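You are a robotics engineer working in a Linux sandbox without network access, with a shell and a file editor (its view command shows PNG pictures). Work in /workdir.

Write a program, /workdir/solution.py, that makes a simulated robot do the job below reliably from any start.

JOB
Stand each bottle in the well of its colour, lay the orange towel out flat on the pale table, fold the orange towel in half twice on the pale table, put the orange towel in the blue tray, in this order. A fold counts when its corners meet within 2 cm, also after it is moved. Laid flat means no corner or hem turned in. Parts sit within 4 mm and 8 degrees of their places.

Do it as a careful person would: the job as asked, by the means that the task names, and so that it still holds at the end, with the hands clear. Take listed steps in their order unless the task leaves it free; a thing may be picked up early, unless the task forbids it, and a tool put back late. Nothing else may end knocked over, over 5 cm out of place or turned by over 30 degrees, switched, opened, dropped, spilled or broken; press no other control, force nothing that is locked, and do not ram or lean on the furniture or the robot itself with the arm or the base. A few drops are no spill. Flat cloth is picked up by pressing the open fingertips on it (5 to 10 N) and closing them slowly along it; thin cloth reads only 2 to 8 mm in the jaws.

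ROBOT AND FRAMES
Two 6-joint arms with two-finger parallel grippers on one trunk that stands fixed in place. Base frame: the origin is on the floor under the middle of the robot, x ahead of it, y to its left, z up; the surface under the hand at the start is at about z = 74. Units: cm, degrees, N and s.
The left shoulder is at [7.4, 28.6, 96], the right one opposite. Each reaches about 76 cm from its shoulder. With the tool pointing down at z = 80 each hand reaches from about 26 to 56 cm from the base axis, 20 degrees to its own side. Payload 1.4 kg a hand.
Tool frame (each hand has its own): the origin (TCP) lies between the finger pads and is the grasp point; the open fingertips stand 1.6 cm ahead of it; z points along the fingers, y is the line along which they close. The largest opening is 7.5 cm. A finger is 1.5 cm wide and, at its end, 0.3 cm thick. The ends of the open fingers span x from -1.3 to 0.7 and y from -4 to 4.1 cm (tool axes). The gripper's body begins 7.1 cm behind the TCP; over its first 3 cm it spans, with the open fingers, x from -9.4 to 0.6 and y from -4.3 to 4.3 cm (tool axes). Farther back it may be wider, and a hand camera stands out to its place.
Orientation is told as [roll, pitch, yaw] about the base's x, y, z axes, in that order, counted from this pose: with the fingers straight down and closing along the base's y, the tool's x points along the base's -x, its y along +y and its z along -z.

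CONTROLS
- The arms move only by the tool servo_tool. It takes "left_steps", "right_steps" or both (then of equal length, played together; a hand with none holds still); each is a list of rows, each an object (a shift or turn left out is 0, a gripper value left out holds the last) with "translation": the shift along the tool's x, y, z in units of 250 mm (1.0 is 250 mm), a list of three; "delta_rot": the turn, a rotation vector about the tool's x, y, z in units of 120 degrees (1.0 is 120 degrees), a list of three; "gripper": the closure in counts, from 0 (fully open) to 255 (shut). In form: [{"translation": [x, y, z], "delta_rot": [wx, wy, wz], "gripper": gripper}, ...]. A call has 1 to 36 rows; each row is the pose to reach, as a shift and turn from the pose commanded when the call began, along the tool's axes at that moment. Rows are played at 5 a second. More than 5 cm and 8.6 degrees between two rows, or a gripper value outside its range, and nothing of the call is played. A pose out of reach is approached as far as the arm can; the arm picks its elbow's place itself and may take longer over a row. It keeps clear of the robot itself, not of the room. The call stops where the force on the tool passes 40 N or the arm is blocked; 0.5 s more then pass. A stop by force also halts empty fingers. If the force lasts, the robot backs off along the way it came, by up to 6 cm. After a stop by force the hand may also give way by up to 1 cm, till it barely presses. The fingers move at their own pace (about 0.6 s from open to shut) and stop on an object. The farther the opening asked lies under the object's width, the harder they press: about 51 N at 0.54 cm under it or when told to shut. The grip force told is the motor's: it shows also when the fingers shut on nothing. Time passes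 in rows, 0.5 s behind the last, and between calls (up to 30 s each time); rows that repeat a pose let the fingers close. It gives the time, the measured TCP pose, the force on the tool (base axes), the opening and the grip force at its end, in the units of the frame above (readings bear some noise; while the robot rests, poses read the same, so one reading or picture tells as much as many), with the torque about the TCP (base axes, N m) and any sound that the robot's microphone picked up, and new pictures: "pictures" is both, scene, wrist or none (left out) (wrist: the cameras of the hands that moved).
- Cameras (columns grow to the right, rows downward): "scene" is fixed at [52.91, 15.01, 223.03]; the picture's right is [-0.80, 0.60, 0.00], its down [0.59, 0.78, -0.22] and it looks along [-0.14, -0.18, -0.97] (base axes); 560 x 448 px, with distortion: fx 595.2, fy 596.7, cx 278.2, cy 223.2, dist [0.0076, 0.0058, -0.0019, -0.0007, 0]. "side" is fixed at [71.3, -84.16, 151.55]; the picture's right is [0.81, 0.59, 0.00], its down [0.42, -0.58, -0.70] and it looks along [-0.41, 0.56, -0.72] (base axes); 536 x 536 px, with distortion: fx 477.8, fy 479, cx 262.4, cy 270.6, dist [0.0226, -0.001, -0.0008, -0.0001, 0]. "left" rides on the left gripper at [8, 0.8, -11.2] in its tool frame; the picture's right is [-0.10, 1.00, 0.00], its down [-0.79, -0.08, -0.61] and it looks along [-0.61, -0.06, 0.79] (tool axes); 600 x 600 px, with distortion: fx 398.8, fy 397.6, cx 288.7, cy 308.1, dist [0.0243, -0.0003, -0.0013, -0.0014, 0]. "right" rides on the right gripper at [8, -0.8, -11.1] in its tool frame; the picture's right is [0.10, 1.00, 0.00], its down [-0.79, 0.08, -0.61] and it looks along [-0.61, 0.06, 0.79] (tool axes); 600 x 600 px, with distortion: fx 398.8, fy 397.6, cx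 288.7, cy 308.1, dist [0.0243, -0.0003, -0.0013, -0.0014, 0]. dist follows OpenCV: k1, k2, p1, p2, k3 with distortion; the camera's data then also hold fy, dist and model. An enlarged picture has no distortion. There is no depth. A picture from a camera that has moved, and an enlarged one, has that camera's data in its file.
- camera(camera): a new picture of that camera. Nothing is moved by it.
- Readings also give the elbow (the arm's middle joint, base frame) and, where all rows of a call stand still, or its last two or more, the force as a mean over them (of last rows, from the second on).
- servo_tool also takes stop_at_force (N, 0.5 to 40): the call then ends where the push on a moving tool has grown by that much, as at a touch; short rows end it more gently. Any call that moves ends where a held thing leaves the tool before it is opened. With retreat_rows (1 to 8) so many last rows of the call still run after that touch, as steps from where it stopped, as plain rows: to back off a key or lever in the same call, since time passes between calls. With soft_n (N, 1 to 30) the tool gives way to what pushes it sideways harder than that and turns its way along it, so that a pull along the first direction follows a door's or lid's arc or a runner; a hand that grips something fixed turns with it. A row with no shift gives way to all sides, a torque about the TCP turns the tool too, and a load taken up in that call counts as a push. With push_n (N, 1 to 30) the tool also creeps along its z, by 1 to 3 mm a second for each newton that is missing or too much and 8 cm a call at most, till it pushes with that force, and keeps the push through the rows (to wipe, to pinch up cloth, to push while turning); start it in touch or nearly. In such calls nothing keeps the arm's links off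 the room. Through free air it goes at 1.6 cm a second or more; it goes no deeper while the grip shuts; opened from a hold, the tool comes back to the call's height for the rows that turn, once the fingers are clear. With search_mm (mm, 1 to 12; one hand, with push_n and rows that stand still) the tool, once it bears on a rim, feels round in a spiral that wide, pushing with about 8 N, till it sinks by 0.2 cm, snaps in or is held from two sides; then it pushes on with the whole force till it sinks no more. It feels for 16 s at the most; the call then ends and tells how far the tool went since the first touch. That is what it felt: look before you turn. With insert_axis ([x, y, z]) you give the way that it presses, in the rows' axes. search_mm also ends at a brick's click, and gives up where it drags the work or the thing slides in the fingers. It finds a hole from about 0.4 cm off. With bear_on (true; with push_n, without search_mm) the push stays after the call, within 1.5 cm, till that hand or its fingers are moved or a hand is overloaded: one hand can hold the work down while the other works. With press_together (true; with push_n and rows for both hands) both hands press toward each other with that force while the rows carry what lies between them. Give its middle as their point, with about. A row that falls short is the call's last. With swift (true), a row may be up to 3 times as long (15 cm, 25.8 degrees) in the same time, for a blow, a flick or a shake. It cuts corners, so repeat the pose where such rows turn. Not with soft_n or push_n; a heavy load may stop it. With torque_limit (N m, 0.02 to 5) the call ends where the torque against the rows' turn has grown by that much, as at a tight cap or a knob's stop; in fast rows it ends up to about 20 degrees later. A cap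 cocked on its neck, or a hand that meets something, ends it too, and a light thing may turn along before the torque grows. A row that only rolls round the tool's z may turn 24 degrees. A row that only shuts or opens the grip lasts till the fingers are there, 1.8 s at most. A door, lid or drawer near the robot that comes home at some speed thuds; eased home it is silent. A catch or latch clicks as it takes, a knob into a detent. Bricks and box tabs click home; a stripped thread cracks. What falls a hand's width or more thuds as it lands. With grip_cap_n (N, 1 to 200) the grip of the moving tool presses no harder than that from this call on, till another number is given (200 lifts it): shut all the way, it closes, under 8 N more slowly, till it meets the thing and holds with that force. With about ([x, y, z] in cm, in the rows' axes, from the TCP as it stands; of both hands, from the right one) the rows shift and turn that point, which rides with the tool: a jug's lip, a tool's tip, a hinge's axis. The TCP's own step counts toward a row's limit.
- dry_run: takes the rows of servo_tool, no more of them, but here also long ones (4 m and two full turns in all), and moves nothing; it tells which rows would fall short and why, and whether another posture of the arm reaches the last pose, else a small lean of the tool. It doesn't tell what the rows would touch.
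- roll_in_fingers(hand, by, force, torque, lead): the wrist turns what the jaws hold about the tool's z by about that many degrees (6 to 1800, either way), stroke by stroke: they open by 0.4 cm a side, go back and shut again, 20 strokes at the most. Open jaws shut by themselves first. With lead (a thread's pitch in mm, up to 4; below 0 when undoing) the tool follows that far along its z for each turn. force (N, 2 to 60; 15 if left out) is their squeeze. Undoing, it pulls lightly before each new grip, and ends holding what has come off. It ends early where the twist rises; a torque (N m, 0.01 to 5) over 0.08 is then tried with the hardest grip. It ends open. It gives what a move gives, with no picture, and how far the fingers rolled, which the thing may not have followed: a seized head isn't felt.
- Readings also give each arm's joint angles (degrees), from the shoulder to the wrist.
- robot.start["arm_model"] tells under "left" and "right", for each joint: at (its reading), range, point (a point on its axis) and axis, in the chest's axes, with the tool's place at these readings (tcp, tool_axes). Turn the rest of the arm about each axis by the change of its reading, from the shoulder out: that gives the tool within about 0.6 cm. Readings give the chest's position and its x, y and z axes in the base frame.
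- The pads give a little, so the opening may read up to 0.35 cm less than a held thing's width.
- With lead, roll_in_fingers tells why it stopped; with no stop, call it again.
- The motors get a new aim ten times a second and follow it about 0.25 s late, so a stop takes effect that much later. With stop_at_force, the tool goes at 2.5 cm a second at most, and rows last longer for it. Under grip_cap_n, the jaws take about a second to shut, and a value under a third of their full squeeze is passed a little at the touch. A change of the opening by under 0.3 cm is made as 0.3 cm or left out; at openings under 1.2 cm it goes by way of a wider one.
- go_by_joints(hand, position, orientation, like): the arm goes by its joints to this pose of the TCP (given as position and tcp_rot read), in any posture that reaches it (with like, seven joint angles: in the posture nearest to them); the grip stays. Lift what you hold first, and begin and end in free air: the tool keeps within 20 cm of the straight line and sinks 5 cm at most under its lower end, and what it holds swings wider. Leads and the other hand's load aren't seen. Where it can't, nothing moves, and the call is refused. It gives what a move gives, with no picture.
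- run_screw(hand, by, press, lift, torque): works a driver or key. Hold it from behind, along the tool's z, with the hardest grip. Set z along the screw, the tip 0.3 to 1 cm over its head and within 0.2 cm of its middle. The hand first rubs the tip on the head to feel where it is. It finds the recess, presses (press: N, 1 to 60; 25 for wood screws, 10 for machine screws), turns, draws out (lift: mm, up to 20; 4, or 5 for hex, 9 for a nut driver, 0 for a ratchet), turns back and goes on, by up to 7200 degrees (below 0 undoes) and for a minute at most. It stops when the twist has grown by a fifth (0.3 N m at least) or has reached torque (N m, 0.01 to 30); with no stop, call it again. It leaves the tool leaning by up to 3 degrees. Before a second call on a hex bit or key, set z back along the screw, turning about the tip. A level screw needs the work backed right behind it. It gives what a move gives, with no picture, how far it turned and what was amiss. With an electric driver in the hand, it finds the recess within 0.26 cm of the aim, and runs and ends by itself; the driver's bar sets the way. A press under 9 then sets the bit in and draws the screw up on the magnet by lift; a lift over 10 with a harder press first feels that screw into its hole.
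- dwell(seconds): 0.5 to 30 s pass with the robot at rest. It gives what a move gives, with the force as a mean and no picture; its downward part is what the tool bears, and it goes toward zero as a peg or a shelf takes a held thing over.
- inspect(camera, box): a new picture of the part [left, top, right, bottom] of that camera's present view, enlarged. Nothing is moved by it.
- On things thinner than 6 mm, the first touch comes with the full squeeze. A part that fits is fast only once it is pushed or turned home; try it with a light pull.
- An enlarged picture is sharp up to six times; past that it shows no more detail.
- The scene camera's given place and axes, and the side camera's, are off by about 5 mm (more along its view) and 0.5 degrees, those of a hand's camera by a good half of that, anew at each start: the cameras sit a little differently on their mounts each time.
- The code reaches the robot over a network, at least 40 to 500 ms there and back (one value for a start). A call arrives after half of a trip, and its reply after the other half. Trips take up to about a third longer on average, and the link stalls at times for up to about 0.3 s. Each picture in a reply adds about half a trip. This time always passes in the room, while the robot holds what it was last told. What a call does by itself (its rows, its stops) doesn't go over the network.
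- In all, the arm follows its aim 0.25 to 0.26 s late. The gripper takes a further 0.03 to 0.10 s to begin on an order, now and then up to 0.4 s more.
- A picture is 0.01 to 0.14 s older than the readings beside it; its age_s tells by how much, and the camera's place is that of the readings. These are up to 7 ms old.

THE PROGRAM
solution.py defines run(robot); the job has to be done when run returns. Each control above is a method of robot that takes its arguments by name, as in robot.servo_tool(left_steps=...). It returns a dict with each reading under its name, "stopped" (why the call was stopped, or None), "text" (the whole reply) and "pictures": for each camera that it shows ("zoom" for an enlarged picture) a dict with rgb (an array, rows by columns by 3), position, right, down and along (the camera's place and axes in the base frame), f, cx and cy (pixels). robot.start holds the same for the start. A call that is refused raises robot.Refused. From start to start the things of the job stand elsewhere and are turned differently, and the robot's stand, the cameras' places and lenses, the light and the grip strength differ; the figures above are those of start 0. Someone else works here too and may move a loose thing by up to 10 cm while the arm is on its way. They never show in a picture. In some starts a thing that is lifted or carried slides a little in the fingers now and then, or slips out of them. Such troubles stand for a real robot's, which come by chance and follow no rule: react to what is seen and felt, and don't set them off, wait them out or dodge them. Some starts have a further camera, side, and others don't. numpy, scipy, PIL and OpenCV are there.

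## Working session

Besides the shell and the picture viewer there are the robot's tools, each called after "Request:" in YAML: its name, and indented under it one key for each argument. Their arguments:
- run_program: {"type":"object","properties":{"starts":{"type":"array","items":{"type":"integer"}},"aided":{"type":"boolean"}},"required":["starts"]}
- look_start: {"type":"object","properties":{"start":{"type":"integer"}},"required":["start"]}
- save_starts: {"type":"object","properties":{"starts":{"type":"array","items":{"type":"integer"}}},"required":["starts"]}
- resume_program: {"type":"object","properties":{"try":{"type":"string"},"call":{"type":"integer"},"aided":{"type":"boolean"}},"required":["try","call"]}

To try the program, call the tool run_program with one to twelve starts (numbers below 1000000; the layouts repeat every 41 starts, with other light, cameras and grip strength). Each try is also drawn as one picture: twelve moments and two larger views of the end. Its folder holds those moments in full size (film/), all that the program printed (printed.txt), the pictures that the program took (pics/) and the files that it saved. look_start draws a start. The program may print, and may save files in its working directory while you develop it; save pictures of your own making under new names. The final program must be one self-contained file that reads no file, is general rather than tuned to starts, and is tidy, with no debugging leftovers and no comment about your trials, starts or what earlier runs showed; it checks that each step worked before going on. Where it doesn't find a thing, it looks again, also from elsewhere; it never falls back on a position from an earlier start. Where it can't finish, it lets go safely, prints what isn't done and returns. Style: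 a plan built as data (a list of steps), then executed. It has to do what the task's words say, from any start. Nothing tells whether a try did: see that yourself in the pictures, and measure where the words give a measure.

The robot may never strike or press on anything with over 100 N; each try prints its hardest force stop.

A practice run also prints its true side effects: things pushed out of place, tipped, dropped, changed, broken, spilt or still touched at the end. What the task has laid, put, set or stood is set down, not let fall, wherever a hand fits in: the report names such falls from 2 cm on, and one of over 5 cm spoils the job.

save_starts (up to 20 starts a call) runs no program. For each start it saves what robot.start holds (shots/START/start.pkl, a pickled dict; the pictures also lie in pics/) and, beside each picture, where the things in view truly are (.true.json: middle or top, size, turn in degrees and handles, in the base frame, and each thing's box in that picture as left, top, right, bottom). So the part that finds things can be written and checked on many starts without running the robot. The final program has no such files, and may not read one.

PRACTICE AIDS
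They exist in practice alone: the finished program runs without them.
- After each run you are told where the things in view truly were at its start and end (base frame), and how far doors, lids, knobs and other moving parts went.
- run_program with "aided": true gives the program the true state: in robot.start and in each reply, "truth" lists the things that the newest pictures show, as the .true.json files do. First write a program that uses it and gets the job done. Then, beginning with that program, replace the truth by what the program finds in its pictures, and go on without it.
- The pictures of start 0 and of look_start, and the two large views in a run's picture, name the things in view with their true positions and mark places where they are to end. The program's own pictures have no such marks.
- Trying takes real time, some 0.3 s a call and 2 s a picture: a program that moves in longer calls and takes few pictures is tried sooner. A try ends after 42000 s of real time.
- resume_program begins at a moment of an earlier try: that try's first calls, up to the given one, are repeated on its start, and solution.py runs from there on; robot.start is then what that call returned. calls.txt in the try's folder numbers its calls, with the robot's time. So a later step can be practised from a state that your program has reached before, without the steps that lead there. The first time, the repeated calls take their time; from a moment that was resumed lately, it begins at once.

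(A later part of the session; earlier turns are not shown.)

Request:
run_program:
  starts: [7,15,17,21]

```text
start 7: the program ran to its end; ended at 405 s after 237 calls; force stops 2, the hardest at 47 N; side effects: tb blue is still touched; picture: runs/030_start7/film.png
truly, at the start (base frame, cm): white bottle holder middle [42.7, 35.1, 76.3], turned -106.0 degrees; green treatment bottle middle [45.7, 15.0, 78.9], turned -13.0 degrees; blue treatment bottle middle [23.2, 35.1, 75.4], turned -89.0 degrees; yellow treatment bottle middle [23.2, 19.1, 75.4], turned 93.0 degrees; purple treatment bottle middle [34.3, 10.3, 78.9], turned -41.0 degrees; red treatment bottle middle [32.0, 28.0, 78.9], turned -87.0 degrees; orange towel middle [42.6, -12.8, 76.1], its own corners [[52.1, -14.5, 74.3], [46.8, -3.7, 74.3], [40.5, 0.1, 76.6], [30.2, -21.7, 74.5]], 30% lying open; pale table top [55.0, -29.2, 74.0], turned 90.0 degrees; towel tray top [38.4, -48.6, 74.4], turned -89.0 degrees; small project board middle [37.8, 23.1, 74.4], turned -87.0 degrees; blue tray middle [38.4, -48.6, 75.7], turned -89.0 degrees
truly, at the end (base frame, cm): white bottle holder middle [42.9, 35.1, 76.3], turned -106.0 degrees; green treatment bottle middle [45.6, 44.2, 79.4], turned 28.0 degrees; blue treatment bottle middle [17.5, 8.3, 98.3], turned -165.0 degrees; yellow treatment bottle middle [43.0, 35.1, 79.4], turned -31.0 degrees; purple treatment bottle middle [41.8, 30.5, 79.4], turned -12.0 degrees; red treatment bottle middle [40.4, 25.8, 79.4], turned -156.0 degrees; orange towel middle [42.6, -12.8, 76.1], its own corners [[52.1, -14.5, 74.3], [46.8, -3.7, 74.3], [40.5, 0.1, 76.6], [30.2, -21.7, 74.5]], 30% lying open; pale table top [55.0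, -29.2, 74.0], turned 90.0 degrees; towel tray top [38.4, -48.6, 74.4], turned -89.0 degrees; blue tray middle [38.4, -48.6, 75.7], turned -89.0 degrees; small project board middle [37.8, 23.1, 74.4], turned -87.0 degrees
stand the red bottle in its well: stopped in row 1 (left hand): the held thing left the tool; the commanded pose is now the measured one
stand the yellow bottle in its well: stopped in row 4 (left hand): the held thing left the tool; the commanded pose is now the measured one
stand the yellow bottle in its well: stopped in row 5 (left hand): the held thing left the tool; the commanded pose is now the measured one
stand the blue bottle in its well: the blue bottle does not go into its well
stand the blue bottle in its well: stopped in row 5 (left hand): the force on the tool passed its limit at 43 N (the readings are from after the stop); the commanded pose is now the measured one
stand the blue bottle in its well: stopped in row 5 (left hand): the force on the tool passed its limit at 47 N (the readings are from after the stop); the commanded pose is now the measured one
[True, True, True, False, True]

start 15: the program ran to its end; ended at 278 s after 188 calls; force stops 0; side effects: none; picture: runs/030_start15/film.png
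truly, at the start (base frame, cm): white bottle holder middle [42.5, 35.0, 76.3], turned 80.0 degrees; green treatment bottle middle [35.0, 17.8, 78.9], turned -83.0 degrees; blue treatment bottle middle [31.8, 39.8, 75.4], turned -173.0 degrees; yellow treatment bottle middle [45.4, 19.7, 78.9], turned 87.0 degrees; purple treatment bottle middle [34.4, 22.9, 78.9], turned -83.0 degrees; red treatment bottle middle [25.7, 13.6, 75.5], turned -94.0 degrees; orange towel middle [39.9, -19.7, 76.3], its own corners [[49.3, -20.0, 74.3], [44.0, -9.4, 74.3], [34.4, -6.0, 74.3], [31.1, -30.8, 74.4]], 29% lying open; pale table top [55.0, -29.2, 74.0], turned 90.0 degrees; towel tray top [34.3, -48.1, 74.4], turned -88.0 degrees; small project board middle [39.8, 23.6, 74.4], turned -83.0 degrees; blue tray middle [34.3, -48.1, 75.7], turned -88.0 degrees
truly, at the end (base frame, cm): white bottle holder middle [42.5, 35.0, 76.3], turned 80.0 degrees; green treatment bottle middle [40.9, 25.6, 79.4], turned -63.0 degrees; blue treatment bottle middle [41.8, 30.5, 79.4], turned -144.0 degrees; yellow treatment bottle middle [42.6, 35.1, 79.4], turned 92.0 degrees; purple treatment bottle middle [43.4, 39.8, 79.4], turned -123.0 degrees; red treatment bottle middle [46.4, 46.2, 79.1], turned 141.0 degrees; orange towel middle [39.9, -19.7, 76.3], its own corners [[49.3, -20.0, 74.3], [44.0, -9.4, 74.3], [34.4, -6.0, 74.3], [31.1, -30.8, 74.4]], 29% lying open; pale table top [55.0, -29.2, 74.0], turned 90.0 degrees; towel tray top [34.3, -48.1, 74.4], turned -88.0 degrees; blue tray middle [34.3, -48.1, 75.7], turned -88.0 degrees; small project board middle [39.8, 23.6, 74.4], turned -83.0 degrees
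stand the red bottle in its well: the bottle holder is not where it was
stand the red bottle in its well: the bottle holder is not where it was
stand the red bottle in its well: the bottle holder is not where it was
[False, True, True, True, True]

start 17: the program ran to its end; ended at 196 s after 132 calls; force stops 0; side effects: none; picture: runs/030_start17/film.png
truly, at the start (base frame, cm): white bottle holder middle [37.5, 29.3, 76.3], turned -98.0 degrees; green treatment bottle middle [24.3, 21.9, 78.9], turned 172.0 degrees; blue treatment bottle middle [32.2, 48.5, 75.4], turned 169.0 degrees; yellow treatment bottle middle [31.6, 28.9, 78.9], turned 94.0 degrees; purple treatment bottle middle [19.5, 37.9, 75.4], turned 79.0 degrees; red treatment bottle middle [19.8, 45.7, 75.4], turned -104.0 degrees; orange towel middle [38.1, -8.9, 76.2], its own corners [[47.1, -9.6, 74.3], [41.1, 1.4, 74.3], [32.4, 3.1, 77.9], [28.3, -19.1, 74.3]], 29% lying open; pale table top [50.0, -19.2, 74.0], turned 90.0 degrees; towel tray top [36.3, -46.2, 74.4], turned -106.0 degrees; small project board middle [32.6, 30.0, 74.4], turned -98.0 degrees
truly, at the end (base frame, cm): white bottle holder middle [37.5, 29.3, 76.3], turned -98.0 degrees; green treatment bottle middle [39.0, 38.9, 79.4], turned -148.0 degrees; blue treatment bottle middle [38.2, 34.2, 79.4], turned -143.0 degrees; yellow treatment bottle middle [37.6, 29.4, 79.4], turned 88.0 degrees; purple treatment bottle middle [19.5, 37.9, 75.4], turned 79.0 degrees; red treatment bottle middle [19.8, 45.7, 75.4], turned -104.0 degrees; orange towel middle [38.1, -8.9, 76.2], its own corners [[47.1, -9.6, 74.3], [41.1, 1.4, 74.3], [32.4, 3.1, 77.9], [28.3, -19.1, 74.3]], 29% lying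 open; pale table top [50.0, -19.2, 74.0], turned 90.0 degrees; towel tray top [36.3, -46.2, 74.4], turned -106.0 degrees; blue tray middle [36.3, -46.2, 75.7], turned -106.0 degrees; small project board middle [32.6, 30.0, 74.4], turned -98.0 degrees; folded teal t-shirt middle [32.9, -81.9, 76.9], turned -89.0 degrees; folded teal t-shirt middle [34.6, -81.4, 74.9], turned -91.0 degrees
stand the red bottle in its well: out of reach
stand the red bottle in its well: out of reach
stand the red bottle in its well: out of reach
stand the purple bottle in its well: out of reach
stand the purple bottle in its well: stopped in row 3 (left hand): the arm was blocked; the commanded pose is now the measured one
stand the purple bottle in its well: stopped in row 2 (left hand): the arm was blocked; the commanded pose is now the measured one
stand the blue bottle in its well: stopped in row 3 (left hand): the arm was blocked; the commanded pose is now the measured one
[False, False, True, True, True]

start 21: the program ran to its end; ended at 322 s after 205 calls; force stops 0; side effects: none; picture: runs/030_start21/film.png
truly, at the start (base frame, cm): white bottle holder middle [41.9, 33.9, 76.3], turned -77.0 degrees; green treatment bottle middle [22.6, 25.5, 75.4], turned -90.0 degrees; blue treatment bottle middle [40.1, 8.4, 75.4], turned -177.0 degrees; yellow treatment bottle middle [28.6, 7.5, 75.5], turned 178.0 degrees; purple treatment bottle middle [34.3, 29.0, 78.9], turned 178.0 degrees; red treatment bottle middle [23.2, 28.5, 75.4], turned -87.0 degrees; orange towel middle [36.3, -16.3, 76.1], its own corners [[46.0, -18.7, 74.3], [41.2, -8.0, 74.3], [35.1, -2.6, 74.3], [22.8, -23.5, 74.4]], 32% lying open; pale table top [55.0, -29.2, 74.0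], turned 90.0 degrees; towel tray top [35.7, -43.8, 74.4], turned -78.0 degrees; small project board middle [38.0, 25.3, 74.4], turned -88.0 degrees; blue tray middle [35.7, -43.8, 75.7], turned -78.0 degrees
truly, at the end (base frame, cm): white bottle holder middle [41.9, 33.9, 76.3], turned -78.0 degrees; green treatment bottle middle [39.9, 43.4, 79.4], turned -18.0 degrees; blue treatment bottle middle [40.9, 38.6, 79.4], turned -129.0 degrees; yellow treatment bottle middle [41.9, 34.1, 79.4], turned 116.0 degrees; purple treatment bottle middle [43.0, 29.3, 79.4], turned 176.0 degrees; red treatment bottle middle [44.0, 24.7, 79.4], turned -167.0 degrees; orange towel middle [36.3, -16.3, 76.1], its own corners [[46.0, -18.7, 74.3], [41.2, -8.0, 74.3], [35.1, -2.6, 74.3], [22.8, -23.5, 74.4]], 32% lying open; pale table top [55.0, -29.2, 74.0], turned 90.0 degrees; towel tray top [35.7, -43.8, 74.4], turned -78.0 degrees; blue tray middle [35.7, -43.8, 75.7], turned -78.0 degrees; small project board middle [38.0, 25.3, 74.4], turned -88.0 degrees
stand the green bottle in its well: the green bottle is not in sight
[True, True, True, True, True]
```

```bash
cd /workdir; echo == 7; W=150 dev/lg.sh 030_start7 | grep -E "INSERT|STAND|TROUBLE|in hand|aligned|SEARCH|lowered" | cut -c1-110; echo == 17;  W=330 dev/lg.sh 030_start17 | grep -B2 TROUBLE | sed 's/hand out of reach, approached as far as the arm can//' | grep -v TROUBLE | cut -c1-260 | head -18; echo == 15;  W=150 dev/lg.sh 030_start15 120 | grep -E "INSERT|TROUBLE|holder fit"
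```

```text
== 7
[24 31s] INSERT red 1.17 left [0. 0. -1.] 5.0
[30 49s] TROUBLE stopped in row 1 (left hand): the held thing left the tool
[34 55s] STAND red 8.41 left [0.97 -0. 0.26] 3.8 [23. 5. 75.45] False
[41 74s] in hand red 0.07 [-0.23 -0.07 -0.02] [0. 0. 0.]
[43 78s] lowered [0.01 0.09 -0.06]
[46 81s] STAND red 1.51 left [0.74 -0. -0.67] 5.0 [23. -3. 74.] True
[54 96s] in hand red 0.19 [0.14 -0.01 0.25] [0. 0. 0.]
[54 96s] in hand red 0.1 [0.27 -0.03 1.39] [-0. 8.09 0. ]
[56 100s] lowered [1.28 0.35 1.24]
[59 103s] INSERT red 1.23 left [0. 0. -1.] 5.0
[66 116s] in hand red 0.09 [-0.05 -0.01 -0. ] [0. 0. 0.]
[68 118s] in hand red 0.1 [-0.01 -0.01 0. ] [0. 0. 0.]
[70 120s] aligned [0. -0.03 0.67]
[71 122s] lowered [0.07 -0.11 -0.2 ]
[72 123s] lowered [0.01 -0.18 -0.06]
[76 127s] INSERT purple 1.18 left [0. 0. -1.] 5.0
[83 137s] in hand purple 0.04 [-0.26 0.02 -0.01] [0. 0. 0.]
[85 140s] in hand purple 0.04 [0.04 0.03 -0.04] [0. 0. 0.]
[86 141s] aligned [0.05 0.01 0.71]
[87 143s] lowered [0.07 -0.08 -0.03]
[88 144s] lowered [0.09 -0.07 0.02]
[92 148s] INSERT green 4.15 left [0.25 0.43 -0.87] 5.0
[102 166s] in hand green 0.04 [0.01 -0.01 0.22] [0. 0. 0.]
[104 168s] in hand green 0.04 [-0.08 0.13 0.44] [0. 0. 0.]
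[106 170s] aligned [0.05 -0.05 0.64]
[107 172s] lowered [-0.04 -0.05 -0.07]
[108 173s] lowered [0.09 -0.07 -0.04]
[112 177s] STAND yellow 1.45 left [0.97 -0. 0.26] 5.0 [27. -0.46 75.45] False
[119 191s] in hand yellow 0.04 [-0.18 -0.04 -0.02] [0. 0. 0.]
[121 194s] lowered [-0.03 0.03 -0.13]
[124 198s] STAND yellow 0.57 left [0.74 -0. -0.67] 5.0 [38. 12. 74.9] True
[132 211s] in hand yellow 0.18 [-0.24 -0.07 -0.62] [0. 0. 0.]
[132 211s] in hand yellow 0.08 [-0.07 0. 0.46] [-0. 6.64 0. ]
[133 214s] TROUBLE stopped in row 4 (left hand): the held thing left the tool
[138 220s] STAND yellow 0.41 left [1. -0. -0.] 5.0 [26. -1. 75.45] False
[145 239s] in hand yellow 0.14 [0.06 -0.02 0.14] [0. 0. 0.]
[145 239s] in hand yellow 0.14 [0.11 -0.01 0.16] [0. 1.1 -0. ]
[146 242s] TROUBLE stopped in row 5 (left hand): the held thing left the tool
[151 246s] STAND yellow 0.52 left [0.74 -0. -0.67] 5.0 [23. -3. 74.] True
[159 264s] in hand yellow 0.36 [0.44 0.01 1.04] [0. 0. 0.]
[159 264s] in hand yellow 0.36 [0.44 0.01 1.03] [0. -0.04 -0. ]
[161 268s] lowered [-0.07 -0.05 -0.17]
[164 272s] INSERT yellow 1.27 left [0. 0. -1.] 5.0
[171 284s] in hand yellow 0.03 [-0.44 0.03 0.54] [0. 0. 0.]
[173 286s] in hand yellow 0.09 [0.18 0.02 -0.24] [0. 0. 0.]
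[175 289s] aligned [-0.03 -0.02 0.65]
[176 290s] lowered [-0.06 -0.07 -0. ]
[177 292s] lowered [-0.07 -0.13 0.11]
[181 295s] STAND blue 2.22 left [0.97 -0. 0.26] 5.0 [27. -0.46 75.45] False
[188 309s] in hand blue 0.1 [-0.32 -0.08 -0.05] [0. 0. 0.]
[190 312s] lowered [0.03 -0.07 -0.21]
[193 316s] STAND blue 0.57 left [0.74 -0. -0.67] 5.0 [38. 12. 74.9] True
[201 329s] in hand blue 0.18 [-0.05 -0. -0.16] [0. 0. 0.]
[201 329s] in hand blue 0.08 [-0.07 0.01 0.4 ] [0. 5.39 -0. ]
[203 333s] lowered [0.41 -0.02 0.51]
[206 336s] INSERT blue 2.19 left [0.34 0. -0.94] 5.0
[213 351s] in hand blue 0.05 [-1.04 0.14 1.1 ] [0. 0. 0.]
[215 353s] in hand blue 0.07 [-0.07 0.28 0.48] [0. 0. 0.]
[216 355s] aligned [0.11 0.12 1.08]
[217 356s] lowered [-0.03 0.42 1.07]
[219 374s] SEARCHED [-0.3 -0.02 1.03]
[219 374s] TROUBLE the blue bottle does not go into its well
[225 386s] in hand blue 0.34 [-0.83 0.49 0.83] [0. 0. 0.]
[225 386s] in hand blue 0.32 [-0.29 0.45 0.68] [-0. 17.84 0. ]
[226 389s] TROUBLE stopped in row 5 (left hand): the force on the tool passed its limit at 43 N (the readings 
[232 398s] in hand blue 0.34 [-0.91 0.5 0.95] [0. 0. 0.]
[232 398s] in hand blue 0.32 [-0.37 0.47 0.81] [-0. 17.32 0. ]
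[233 401s] TROUBLE stopped in row 5 (left hand): the force on the tool passed its limit at 47 N (the readings 
== 17
[62 81s] before grip red 0.02 [-0.69 -0.46 0. ]
[63 82s] mv l tip [18.05 46.16 83.91] err [0.12 0.38 9.31] 0.17 F [0.9 -0.6 1.6] w 3.89 ["left : row 2 (row 2: the arm would meet the robot's body; short by 0.5 cm and 0.0 degrees)"]
--
[68 90s] before grip red 0.03 [-0.69 -0.37 0. ]
[69 92s] mv l tip [18.08 45.85 84.37] err [0.21 0.02 9.86] 0.85 F [-0.4 0.8 1.8] w 3.89 ["left : row 2 (row 2: the arm would meet the robot's body; short by 0.9 cm and 0.0 degrees)"]
--
[74 100s] before grip red 0.02 [-0.8 -0.37 0. ]
[75 101s] mv l tip [18.03 45.88 85.03] err [0.17 0.05 10.45] 0.26 F [0.1 0. 1.6] w 3.89 ["left : row 2 (row 2: the arm would meet the robot's body; short by 1.8 cm and 0.0 degrees)"]
[75 101s] STAND purple 2.16 left [0.97 -0. 0.26] 5.0 [26. 8. 75.45] False
[76 103s] mv l tip [18.04 45.89 84.94] err [-3.24 7.39 -5.08] 177.33 F [0.3 -1.6 0. ] w 4.99 ["left : row 1 (row 1: the arm would meet the robot's body; short by 1.1 cm and 7.0 degrees)"]
--
[79 105s] STAND purple 2.17 left [0.97 -0. 0.26] 5.0 [26. 8. 75.45] False
[80 110s] mv l tip [18.29 45.12 87.86] err [-3.01 6.68 -2.08] 172.33 F [0.3 0.2 0.2] w 4.99 stopped in row 3 (left hand): the arm was blocked ['the left forearm leant on something, up to 13 N', 'stops so far: 1']
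--
[82 111s] STAND purple 2.17 left [0.97 -0. 0.26] 5.0 [26. 8. 75.45] False
[83 116s] mv l tip [18.44 44.49 87.92] err [-2.89 6.08 -2.01] 169.59 F [0. -1. 0.] w 4.99 stopped in row 2 (left hand): the arm was blocked ['the left forearm leant on something, up to 22 N', 'stops so far: 2']
[83 116s] STAND blue 1.28 left [0.97 0. 0.26] 5.0 [50. 20. 75.45] False
[84 118s] mv l tip [19.21 43.52 88.21] err [-13.35 -4.53 -1.72] 91.16 F [0.2 0.2 0.8] w 4.99 stopped in row 3 (left hand): the arm was blocked ['the left forearm leant on something, up to 28 N', 'stops so far: 3']
== 15
[125 177s] TROUBLE the bottle holder is not where it was
[128 182s] holder fit 1706 1750 0.12 [-0.05 -0.07 -0. 0. 0.11 -0.44]
[135 194s] INSERT red 6.68 left [0.62 0.17 -0.77] 5.0
[143 208s] TROUBLE the bottle holder is not where it was
[168 249s] INSERT blue 1.5 left [0.15 0.09 -0.98] 5.0
[175 263s] holder fit 537 537 0.12 [0.14 0.1 -0. -0.03 0.15 -0.34]
[177 265s] holder fit 455 473 0.13 [-0.03 0.07 0.15 -0.29 -1.01 0.01]
[188 277s] holder fit 1367 1407 0.12 [-0.05 -0.07 -0. 0. 0.13 -0.44]
```

```bash
cd /workdir && python3 dev/m.py 030_start7 4 440 d054 d132 d159 d171 d208 d213 d215 d225; W=150 dev/lg.sh 030_start7 203 217 | cut -c1-120
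```

```text
8 pictures
[203 333s] mv l tip [38.57 12.35 78.77] err [0.22 0.13 0.53] 1.8 F [-1.9 1. 5.4] w 2.74 
[203 333s] lowered [0.41 -0.02 0.51]
[204 334s] mv l tip [38.4 12.22 78.38] err [0.07 0.04 0.17] 0.44 F [-1.5 0.1 1.9] w 3.94 {'grip_cap_n': 200} 
[205 335s] mv l tip [38.4 12.31 82.79] err [0.07 0.15 0.07] 0.43 F [-0.2 0.1 -1.6] w 3.94 
[206 336s] mv l tip [38.53 12.23 88. ] err [0.18 0.07 -0.01] 0.34 F [0.4 0.2 -2. ] w 3.94 
[206 336s] INSERT blue 2.19 left [0.34 0. -0.94] 5.0
[207 342s] mv l tip [38.38 12.27 89. ] err [0.04 0.09 -0.04] 0.46 F [1.6 -1.3 -0.9] w 5.03 
[208 342s] before grip blue 0.12 [0.22 0.16 0. ]
[209 344s] mv l tip [38.48 12.43 78.67] err [-0.09 0.08 0.08] 0.58 F [0.1 0. 0.8] w 5.03 
[210 347s] mv l tip [38.51 12.33 78.6 ] err [-0.06 -0.01 0.01] 0.25 F [0.9 -1.4 1.3] w 2.72 {'grip_cap_n': 40} 
[211 348s] mv l tip [38.66 12.27 88.9 ] err [0.11 -0.07 -0.13] 0.28 F [-0.7 -0.2 -2.1] w 2.72 
[212 351s] mv l tip [45.11 39.6 89.13] err [-0.12 -0.12 0.09] 0.3 F [-2.6 -0.3 -0.9] w 2.72 
[213 351s] holder fit 728 778 0.14 [0.05 -0.09 0.05 0.03 -2. -0.6 ]
[213 351s] in hand blue 0.05 [-1.04 0.14 1.1 ] [0. 0. 0.]
[214 353s] mv l tip [45.72 40.31 81.86] err [-0.01 -0.07 0.09] 0.2 F [2.5 0.2 -1.1] w 2.72 
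[215 353s] holder fit 362 363 0.12 [-0.04 0.03 0.03 -0.12 1.42 0.28]
[215 353s] in hand blue 0.07 [-0.07 0.28 0.48] [0. 0. 0.]
[216 355s] mv l tip [45.74 40.67 80.77] err [-0.08 0.05 0.27] 0.42 F [-1.3 -1.4 7. ] w 2.72 
[216 355s] aligned [0.11 0.12 1.08]
[217 356s] mv l tip [45.45 40.62 79.95] err [-0.38 -0.01 1.45] 1.19 F [-5.7 -3.8 32.4] w 2.74 
[217 356s] lowered [-0.03 0.42 1.07]
```

View /workdir/viz/a.jpg

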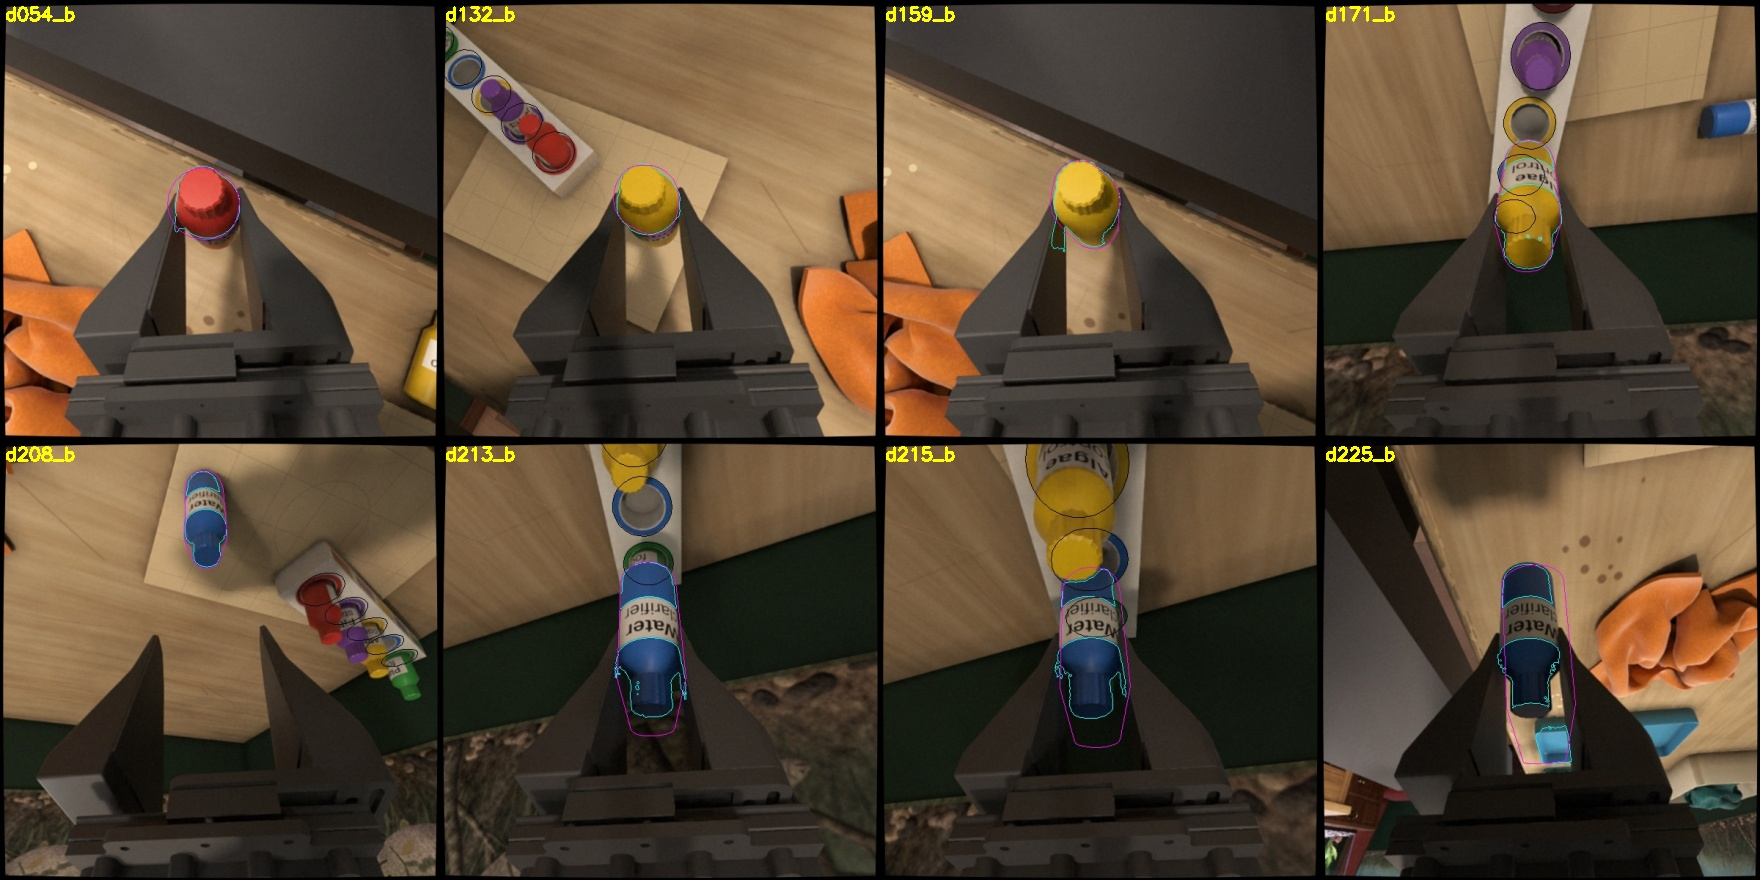

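```bash
cd /workdir && python3 - <<'E'
s=open('src/p2_reach.py').read()
s=s.replace("np.array([16.7, 42.5, 3.7])","np.array([16.7, 60.0, 3.7])")
open('src/p2_reach.py','w').write(s)
s=open('src/p5_bottles.py').read()
a=s.index("def see_bottle");b=s.index("def holds_bottle")
s=s[:a]+'''def dark(view):
    return morph((view.rgb * view.balance).max(-1) < 75, cv2.MORPH_OPEN, 2)


def see_bottle(view, room, colour):
    """The misfit and the pose of a resting bottle in a hand camera's view."""
    guess = room.bottles[colour]
    region = np.vstack([circle(BOTTLE_RADIUS + 3, z) for z in (-2, BOTTLE_HEIGHT + 2)])
    mask = bottle_mask(view, colour, room.holder, placed(guess, region))
    others = [morph(coloured(view, other), cv2.MORPH_OPEN, 7) for other in COLOURS if other != colour]
    misfit, seen = refit_bottle(view, mask, guess, np.any([dark(view) & ~mask] + others, axis=0))
    dbg("before grip", colour, misfit, seen.p - guess.p); dbg_bottle(view, mask, seen, room)  #dbg
    return misfit, seen


'''+s[b:]
a=s.index("    view = rig.hand_view(hand)\n    mask, hidden = see_bottle(view, room, colour, bottle)");b=s.index("    pick = joined(seen, transfer.grip)")
s=s[:a]+"    misfit, seen = see_bottle(rig.hand_view(hand), room, colour)\n"+s[b:]
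a=s.index("\n\ndef measure_grip");b=s.index("def free_places")
s=s[:a]+'''

def held_pose(rig, room):
    if not holds_bottle(rig, room):
        raise Trouble(f"the {room.held.colour} bottle has left the {room.held.hand} hand")
    return joined(rig.arms[room.held.hand].pose, inverted(room.held.grip))


def lower_bottle(rig, room, place, up):
    """Lower the held bottle to the level of a place or to a touch; gives how far it stays above."""
    hand, arm = room.held.hand, rig.arms[room.held.hand]
    above = (held_pose(rig, room).p - place.p) @ up
    for level in np.linspace(above, -0.1, 2 + int(max(above, 0) / 1.6))[1:]:
        stopped = rig.move({hand: [shifted(arm.aim, (level - above) * up)]}, speed=3, loaded=True)
        above = (held_pose(rig, room).p - place.p) @ up
        dbg("lowered", level, local(place, held_pose(rig, room).p))  #dbg
        if above > level + 0.45:
            if not stopped:
                rig.move({hand: [shifted(arm.aim, (above - level - 0.1) * up)]}, loaded=True)
            break
    return above


def release_bottle(rig, room, place):
    hand, room.bottles[room.held.colour] = room.held.hand, place
    rig.set_jaws([hand], 3.9, grip_cap_n=200, loaded=True)
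    room.held = None
    rig.move({hand: [shifted(rig.arms[hand].aim, z * UP) for z in (1.5, 4.5)]})
    raise_hands(rig, room.obstacles(), [hand])


def set_bottle_down(rig, room, place):
    descend(rig, room.held.hand, shifted(joined(place, room.held.grip), 1.2 * UP), 0.5)
    lower_bottle(rig, room, place, UP)
    release_bottle(rig, room, place)


def sight_well(rig, room):
    """Fit the holder in the hand's camera, from where the hand and its load do not hide the well."""
    hand, colour, _ = room.held
    view, start = rig.hand_view(hand), rig.arms[hand].aim
    shifts = combinations(*[(0, -3, 3, -6, 6, -9, 9)] * 2, (0, 5)).T
    ring = placed(room.over_well(colour, 0), circle(RING_RADIUS))
    load = np.vstack([placed(held_pose(rig, room), BOTTLE), rig.arms[hand].tip])
    rows = view.pixel(ring - shifts[:, None])[..., 1]
    seen = (view.shows(ring - shifts[:, None], 10) & (rows < view.pixel(load)[:, 1].min())).mean(1)
    if seen[0] < 0.6:
        poses = Pose(start.p + shifts, np.tile(start.R, (len(shifts), 1, 1)))
        cost = awkwardness(rig, hand, poses, room.obstacles(), 3.0) + norm(shifts) - 40 * seen
        rig.go(hand, chosen(poses, cost.argmin()))
        view = rig.hand_view(hand)
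        rig.go(hand, start)
    room.holder = fit_holder(view, room.holder)


def insert_bottle(rig, room, colour):
    """Take a standing bottle to its well, and see that it stands there."""
    over_well = partial(room.over_well, colour)
    cost, transfer = plan_transfer(rig, room, colour, range(-50, 51, 10), YAWS, 4.4,
                                   stacked([over_well(-WELL_DEPTH, yaw) for yaw in YAWS]))
    if np.isinf(cost):
        raise Trouble(f"no grip takes the {colour} bottle to its well")
    hand, arm = transfer.hand, rig.arms[transfer.hand]
    facing = bearing(transfer.place.R[:, 0] @ room.holder.pose.R)
    dbg("INSERT", colour, cost, hand, transfer.grip.R[:, 2], transfer.opening)  #dbg
    fetch_bottle(rig, room, colour, transfer)
    sight_well(rig, room)
    descend(rig, hand, joined(over_well(1.2, facing), room.held.grip), 0.5)
    with contextlib.suppress(Trouble):
        room.holder = fit_holder(rig.hand_view(hand), room.holder)
    rig.settle(hand, joined(over_well(0.6, facing), room.held.grip), 0.1)
    dbg("aligned", local(over_well(0), held_pose(rig, room).p))  #dbg
    seat, up = over_well(-WELL_DEPTH), room.holder.pose.R[:, 2]
    if lower_bottle(rig, room, seat, up) > 0.8:
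        rig.move({hand: [arm.aim]}, rest=2, push_n=6, search_mm=6,
                 insert_axis=(-up @ arm.aim.R).tolist())
        dbg("SEARCHED", local(over_well(0), held_pose(rig, room).p))  #dbg
    if local(seat, held_pose(rig, room).p)[2] > 1.6:
        raise Trouble(f"the {colour} bottle does not go into its well")
    release_bottle(rig, room, seat)
    if not shows_seated(rig.hand_view(hand), room, colour):
        survey_bench(rig, room)


'''+s[b:]
open('src/p5_bottles.py','w').write(s)
E
python3 dev/build.py tb && python3 dev/b1.py 15 17 20 27 29; cat > /tmp/a.py <<'E'
import sys; sys.path.insert(0,'/workdir/dev')
from b1 import *
rig=Rig(Fake(15))
for wall in (44,49,54,59):
  for x in (30,36,42,48,54):
    room=true_room(15);room.wall=frame([30,wall,74],0);room.bottles={'red':frame([35,12,74],0)}
    o=[]
    for d in (2.2,3,4.5):
      room.holder=Holder(frame([x,wall-d-9.6,77.7],-90),room.holder.wells)
      for c in COLOURS[1:]: room.bottles[c]=room.over_well(c,-WELL_DEPTH)
      o.append(plan_transfer(rig,room,'red',range(-50,51,10),YAWS,4.4,stacked([room.over_well('red',-WELL_DEPTH,y) for y in YAWS]))[0])
    print(wall,x,np.array(o),end=' | ')
  print()
E
python3 /tmp/a.py
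```

```text
1669 lines
15 wall 48 Ip 1.9 0 | Iy 1.2 0 | Ig 6.4 40 | Lr 0.7 105 | Sr 0.4 48 | Ir 1.2 0 | Lb 1.8 105 | Sb 0.4 48 | Ib 2.2 20 4.1s
17 wall 60 Iy 1.3 0 | Ig 1.2 0 | Lr 2.0 105 | Sr 0.3 48 | Ir 1.2 0 | Lp 1.9 105 | Sp 0.3 48 | Ip 1.6 10 | Lb 1.2 105 | Sb 0.2 48 | Ib 1.6 10 5.3s
20 wall 56 Ir 1.5 10 | Ib 1.2 0 | Ig 1.2 0 | Lp 5.0 105 | Sp 2.5R 48 | Ip 1.2 0 | Sy 2.5R 48 | Iy 2.0 0 2.5s
27 wall 61 Ir 1.2 0 | Iy 1.2 0 | Ig 1.3 0 | Lp 2.6 105 | Sp 0.4 48 | Ip 1.5 10 | Lb 1.7 105 | Sb 0.5 48 | Ib 1.5 10 3.6s
29 wall 60 Ip 1.2 0 | Ib 1.2 0 | Ig 1.2 0 | Lr 1.9 105 | Sr 0.4 48 | Ir 1.3 0 | Ly 1.1 105 | Sy 0.7 48 | Iy 1.6 10 3.5s
44 30 [ inf  inf 6.67] | 44 36 [ inf  inf 6.65] | 44 42 [ inf  inf 6.65] | 44 48 [ inf  inf 6.67] | 44 54 [inf inf 6.7] | 
49 30 [ inf  inf 6.69] | 49 36 [ inf  inf 6.67] | 49 42 [ inf  inf 6.68] | 49 48 [ inf  inf 6.69] | 49 54 [ inf  inf 6.73] | 
54 30 [ inf  inf 6.72] | 54 36 [inf inf 6.7] | 54 42 [inf inf 6.7] | 54 48 [ inf  inf 6.72] | 54 54 [ inf  inf 6.76] | 
59 30 [ inf  inf 6.74] | 59 36 [ inf  inf 6.73] | 59 42 [ inf  inf 6.73] | 59 48 [ inf  inf 6.75] | 59 54 [inf inf 6.8] | 
```

```bash
cd /workdir && python3 - <<'E'
s=open('src/p5_bottles.py').read()
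a=s.index("def bottle_order")
s=s[:a]+'''def bottle_order(room):
    """A well by the wall first, then standing bottles, then those with the fewest neighbours."""
    def rank(colour):
        bottle = room.bottles.get(colour)
        if not bottle:
            return 9
        if local(room.wall, room.over_well(colour, 0).p)[1] > -7.5:
            return -1
        return 0 if stands(bottle) else sum(norm(other.p - bottle.p) < 4.5
                                            for other in room.bottles.values())

    return sorted(COLOURS, key=rank)


'''
open('src/p5_bottles.py','w').write(s)
E
python3 dev/build.py tb; sed -i '/for c in COLOURS\[1:\]/d; s/for wall in (44,49,54,59)/for wall in (44,59)/' /tmp/a.py; cat >> /tmp/a.py <<'E'
print([round(float(-max(local(r.wall,r.over_well(c,0).p)[1] for c in COLOURS)),1) for r in map(true_room,range(30))])
E
python3 /tmp/a.py
```

```text
1671 lines
44 30 [5.29 4.49 3.88] | 44 36 [5.29 4.49 4.11] | 44 42 [5.28 4.48 4.26] | 44 48 [5.3  4.5  4.29] | 44 54 [5.33 4.53 4.33] | 
59 30 [6.83 5.01 3.74] | 59 36 [6.78 5.   3.95] | 59 42 [6.77 5.   4.19] | 59 48 [6.78 5.01 4.36] | 59 54 [6.09 4.99 4.43] | 
[15.3, 21.2, 22.4, 11.6, 17.8, 24.0, 24.8, 4.3, 25.3, 18.5, 15.7, 19.3, 20.6, 19.3, 17.6, 3.8, 14.9, 20.7, 12.1, 13.7, 30.4, 5.0, 6.3, 23.3, 26.5, 18.4, 16.0, 25.3, 12.5, 30.9]
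```

Request:
run_program:
  starts: [7,15,17,20]

```text
start 7: the program ran to its end; ended at 249 s after 161 calls; force stops 0; side effects: none; picture: runs/031_start7/film.png
truly, at the start (base frame, cm): white bottle holder middle [42.7, 35.1, 76.3], turned -106.0 degrees; green treatment bottle middle [45.7, 15.0, 78.9], turned -13.0 degrees; blue treatment bottle middle [23.2, 35.1, 75.4], turned -89.0 degrees; yellow treatment bottle middle [23.2, 19.1, 75.4], turned 93.0 degrees; purple treatment bottle middle [34.3, 10.3, 78.9], turned -41.0 degrees; red treatment bottle middle [32.0, 28.0, 78.9], turned -87.0 degrees; orange towel middle [42.6, -12.8, 76.1], its own corners [[52.1, -14.5, 74.3], [46.8, -3.7, 74.3], [40.5, 0.1, 76.6], [30.2, -21.7, 74.5]], 30% lying open; pale table top [55.0, -29.2, 74.0], turned 90.0 degrees; towel tray top [38.4, -48.6, 74.4], turned -89.0 degrees; small project board middle [37.8, 23.1, 74.4], turned -87.0 degrees; blue tray middle [38.4, -48.6, 75.7], turned -89.0 degrees
truly, at the end (base frame, cm): white bottle holder middle [42.7, 35.0, 76.3], turned -106.0 degrees; green treatment bottle middle [45.6, 44.2, 79.4], turned 29.0 degrees; blue treatment bottle middle [44.2, 39.6, 79.4], turned -123.0 degrees; yellow treatment bottle middle [42.8, 34.9, 79.4], turned -2.0 degrees; purple treatment bottle middle [41.4, 30.3, 79.4], turned -13.0 degrees; red treatment bottle middle [40.2, 25.8, 79.4], turned -90.0 degrees; orange towel middle [42.6, -12.8, 76.1], its own corners [[52.1, -14.5, 74.3], [46.8, -3.7, 74.3], [40.5, 0.1, 76.6], [30.2, -21.7, 74.5]], 30% lying open; pale table top [55.0, -29.2, 74.0], turned 90.0 degrees; towel tray top [38.4, -48.6, 74.4], turned -89.0 degrees; blue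 tray middle [38.4, -48.6, 75.7], turned -89.0 degrees; small project board middle [37.8, 23.1, 74.4], turned -87.0 degrees
[True, True, True, True, True]

start 15: the program ran to its end; ended at 230 s after 161 calls; force stops 0; side effects: none; picture: runs/031_start15/film.png
truly, at the start (base frame, cm): white bottle holder middle [42.5, 35.0, 76.3], turned 80.0 degrees; green treatment bottle middle [35.0, 17.8, 78.9], turned -83.0 degrees; blue treatment bottle middle [31.8, 39.8, 75.4], turned -173.0 degrees; yellow treatment bottle middle [45.4, 19.7, 78.9], turned 87.0 degrees; purple treatment bottle middle [34.4, 22.9, 78.9], turned -83.0 degrees; red treatment bottle middle [25.7, 13.6, 75.5], turned -94.0 degrees; orange towel middle [39.9, -19.7, 76.3], its own corners [[49.3, -20.0, 74.3], [44.0, -9.4, 74.3], [34.4, -6.0, 74.3], [31.1, -30.8, 74.4]], 29% lying open; pale table top [55.0, -29.2, 74.0], turned 90.0 degrees; towel tray top [34.3, -48.1, 74.4], turned -88.0 degrees; small project board middle [39.8, 23.6, 74.4], turned -83.0 degrees; blue tray middle [34.3, -48.1, 75.7], turned -88.0 degrees
truly, at the end (base frame, cm): white bottle holder middle [42.6, 35.0, 76.3], turned 80.0 degrees; green treatment bottle middle [41.1, 25.6, 79.4], turned -65.0 degrees; blue treatment bottle middle [41.9, 30.3, 79.4], turned -145.0 degrees; yellow treatment bottle middle [42.5, 35.0, 79.4], turned 92.0 degrees; purple treatment bottle middle [43.3, 39.8, 79.4], turned 162.0 degrees; red treatment bottle middle [44.2, 44.3, 79.4], turned 111.0 degrees; orange towel middle [39.9, -19.7, 76.3], its own corners [[49.3, -20.0, 74.3], [44.0, -9.4, 74.3], [34.4, -6.0, 74.3], [31.1, -30.8, 74.4]], 29% lying open; pale table top [55.0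, -29.2, 74.0], turned 90.0 degrees; towel tray top [34.3, -48.1, 74.4], turned -88.0 degrees; blue tray middle [34.3, -48.1, 75.7], turned -88.0 degrees; small project board middle [39.8, 23.6, 74.4], turned -83.0 degrees
[True, True, True, True, True]

start 17: the program ran to its end; ended at 291 s after 187 calls; force stops 1, the hardest at 44 N; side effects: none; picture: runs/031_start17/film.png
truly, at the start (base frame, cm): white bottle holder middle [37.5, 29.3, 76.3], turned -98.0 degrees; green treatment bottle middle [24.3, 21.9, 78.9], turned 172.0 degrees; blue treatment bottle middle [32.2, 48.5, 75.4], turned 169.0 degrees; yellow treatment bottle middle [31.6, 28.9, 78.9], turned 94.0 degrees; purple treatment bottle middle [19.5, 37.9, 75.4], turned 79.0 degrees; red treatment bottle middle [19.8, 45.7, 75.4], turned -104.0 degrees; orange towel middle [38.1, -8.9, 76.2], its own corners [[47.1, -9.6, 74.3], [41.1, 1.4, 74.3], [32.4, 3.1, 77.9], [28.3, -19.1, 74.3]], 29% lying open; pale table top [50.0, -19.2, 74.0], turned 90.0 degrees; towel tray top [36.3, -46.2, 74.4], turned -106.0 degrees; small project board middle [32.6, 30.0, 74.4], turned -98.0 degrees
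truly, at the end (base frame, cm): white bottle holder middle [37.5, 29.2, 76.3], turned -98.0 degrees; green treatment bottle middle [38.7, 38.6, 79.4], turned -148.0 degrees; blue treatment bottle middle [38.3, 33.8, 79.4], turned -143.0 degrees; yellow treatment bottle middle [37.4, 29.2, 79.4], turned 91.0 degrees; purple treatment bottle middle [37.0, 24.6, 79.4], turned -109.0 degrees; red treatment bottle middle [36.0, 19.6, 79.4], turned 82.0 degrees; orange towel middle [38.1, -8.9, 76.2], its own corners [[47.1, -9.6, 74.3], [41.1, 1.4, 74.3], [32.4, 3.1, 77.9], [28.3, -19.1, 74.3]], 29% lying open; pale table top [50.0, -19.2, 74.0], turned 90.0 degrees; towel tray top [36.3, -46.2, 74.4], turned -106.0 degrees; blue tray middle [36.3, -46.2, 75.7], turned -106.0 degrees; small project board middle [32.6, 30.0, 74.4], turned -98.0 degrees; folded teal t-shirt middle [32.9, -81.9, 76.9], turned -89.0 degrees; folded teal t-shirt middle [34.6, -81.4, 74.9], turned -91.0 degrees
[True, True, True, True, True]

start 20: the program ran to its end; ended at 240 s after 164 calls; force stops 0; side effects: none; picture: runs/031_start20/film.png
truly, at the start (base frame, cm): white bottle holder middle [41.0, 15.8, 76.3], turned -105.0 degrees; green treatment bottle middle [31.8, 24.8, 78.9], turned -128.0 degrees; blue treatment bottle middle [31.4, 37.1, 78.9], turned 108.0 degrees; yellow treatment bottle middle [29.3, 10.1, 75.4], turned 173.0 degrees; purple treatment bottle middle [21.1, 29.8, 75.4], turned 79.0 degrees; red treatment bottle middle [31.9, 30.8, 78.9], turned -135.0 degrees; orange towel middle [39.6, -14.1, 76.1], its own corners [[49.0, -13.9, 74.3], [41.8, -4.0, 74.3], [35.1, -0.5, 74.5], [26.5, -21.8, 74.5]], 29% lying open; pale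 table top [50.0, -24.3, 74.0], turned 90.0 degrees; towel tray top [39.7, -42.5, 74.4], turned -90.0 degrees; small project board middle [34.4, 27.4, 74.4], turned -97.0 degrees; blue tray middle [39.7, -42.5, 75.7], turned -90.0 degrees
truly, at the end (base frame, cm): white bottle holder middle [40.9, 15.8, 76.3], turned -105.0 degrees; green treatment bottle middle [43.3, 25.0, 79.4], turned -133.0 degrees; blue treatment bottle middle [42.2, 20.7, 79.4], turned 66.0 degrees; yellow treatment bottle middle [40.9, 15.8, 79.4], turned 176.0 degrees; purple treatment bottle middle [39.6, 11.3, 79.4], turned 16.0 degrees; red treatment bottle middle [38.6, 6.6, 79.4], turned 179.0 degrees; orange towel middle [39.6, -14.1, 76.1], its own corners [[49.0, -13.9, 74.3], [41.8, -4.0, 74.3], [35.1, -0.5, 74.5], [26.5, -21.8, 74.5]], 29% lying open; pale table top [50.0, -24.3, 74.0], turned 90.0 degrees; towel tray top [39.7, -42.5, 74.4], turned -90.0 degrees; blue tray middle [39.7, -42.5, 75.7], turned -90.0 degrees; small project board middle [34.4, 27.3, 74.4], turned -97.0 degrees; folded teal t-shirt middle [32.9, -86.9, 76.9], turned -89.0 degrees
stand the purple bottle in its well: the arms are in each other's way
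[True, True, True, True, True]
```

```bash
cd /workdir; grep -c SEARCHED runs/031*/log.txt; W=160 dev/lg.sh 031_start17 | grep -B6 -A4 "passed its limit" | head -16; echo; W=200 dev/lg.sh 031_start20 | grep -B5 -A2 TROUBLE; for r in 7 15 17 20; do dev/lg.sh 031_start$r | grep -B2 SEARCHED | cut -c1-200; done
```

```text
runs/031_start15/log.txt:0
runs/031_start17/log.txt:1
runs/031_start20/log.txt:0
runs/031_start7/log.txt:0
[133 196s] mv l tip [36.11 25.46 82.62] err [-0.18 0.13 0.09] 0.27 F [0.1 0.1 0.6] w 2.81 
[134 196s] holder fit 791 792 0.12 [-0.03 -0.04 -0.1 -0.17 1.38 -0.08]
[135 197s] mv l tip [36.19 25.41 81.98] err [-0.21 0.1 -0.01] 0.26 F [-2.9 0.6 -0.6] w 2.81 
[135 197s] aligned [0.03 0.09 0.63]
[136 198s] mv l tip [36.22 25.39 80.87] err [-0.17 0.08 0.4 ] 0.32 F [-0.7 2.3 12.7] w 2.81 
[136 198s] lowered 1.42 [-0.02 0.05 1.82]
[137 200s] mv l tip [36.02 25.45 80.37] err [-0.35 0.16 1.82] 1.16 F [0.5 1.8 4.8] w 2.79 stopped in row 4 (left hand): the force on the tool passed its limit a
[137 200s] lowered -0.1 [-0.02 0.28 1.32]
[138 217s] mv l tip [35.99 26.22 80.06] err [-0.03 0.85 -0.33] 2.35 F [1.9 1.4 10.1] w 2.79 {'push_n': 6, 'search_mm': 6} ['the left tool went since the first t
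[138 217s] SEARCHED [0.62 0.31 -1.29]
[139 218s] mv l tip [35.57 26.43 79.74] err [-0.37 0.22 -0.32] 1.19 F [0.1 0.5 1.4] w 3.9 {'grip_cap_n': 200} ['stops so far: 1, the hardest at 44 N']

[105 146s] mv l tip [56.85 32.96 77.61] err [-0.89 -0.22 -0.06] 2.1 F [4.2 0.8 -0.9] w 5.02 
[106 147s] mv l tip [57.53 33.24 77.66] err [-0.05 0.09 0.07] 0.14 F [5.2 0.7 -0.5] w 5.02 
[107 148s] mv l tip [57.4 33.23 77.69] err [-0.12 0.09 0.1 ] 0.14 F [5.8 1.2 2.1] w 2.84 {'grip_cap_n': 40} 
[108 150s] mv l tip [61.81 34.15 86.72] err [4.97 0.97 1.55] 13.95 F [-8.5 -1.7 -3.3] w 2.84 
[109 152s] mv l tip [33.69 11.8 94.58] err [-3.93 -0.55 5.18] 14.88 F [4.6 -0.8 -0.6] w 2.81 
[109 152s] TROUBLE the arms are in each other's way
[110 157s] mv l tip [8.19 4.09 97.75] err [-0.13 -0.04 -0.25] 1.02 F [-0.2 -3.2 1.2] w 2.81 
[112 157s] holder fit 1574 1615 0.11 [-0.01 -0.1 0. 0. -0.09 0.06]
[137 200s] lowered -0.1 [-0.02 0.28 1.32]
[138 217s] mv l tip [35.99 26.22 80.06] err [-0.03 0.85 -0.33] 2.35 F [1.9 1.4 10.1] w 2.79 {'push_n': 6, 'search_mm': 6} ['the left tool went since the first touch: [0.02, 0.75, -0.26]', 'stops so fa
[138 217s] SEARCHED [0.62 0.31 -1.29]
```

```bash
cd /workdir && W=160 dev/lg.sh 031_start20 100 104 | grep -v " mv "; W=160 dev/lg.sh 031_start17 124 132 | grep -v " mv "; cat > /tmp/a.py <<'E'
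import sys,re; sys.path.insert(0,'/workdir/dev')
from v import *
from sol import *
for v in views('031_start20'):
    if 100<v.n<106:
        t=v.tools['left'];print(v.n,t.p,t.R[:,2],inverse('left',t),inverse('left',Pose(at_height(t.p,79),t.R)),inverse('left',Pose(at_height(t.p,90.5),t.R)))
E
python3 /tmp/a.py
```

```text
[102 141s] INSERT purple 1.77 left [0.17 -0.04 -0.98] 5.0
[104 144s] before grip purple 0.08 [1.83 0.25 0. ]
[125 183s] INSERT purple 1.94 left [0. 0. -1.] 5.0
[127 186s] before grip purple 0.11 [0.38 0.01 0. ]
[132 194s] holder fit 585 587 0.12 [-0.02 0.07 0.08 0.04 -1.28 0.12]
104 [56.75 33.24 90.64] [ 0.08 -0.17 -0.98] [ 12.02  56.2   41.08  80.1  -10.68  93.43] [ 12.02  59.99  60.62  56.77 -10.68  93.43] [ 12.02  56.13  41.54  79.72 -10.68  93.43]
```

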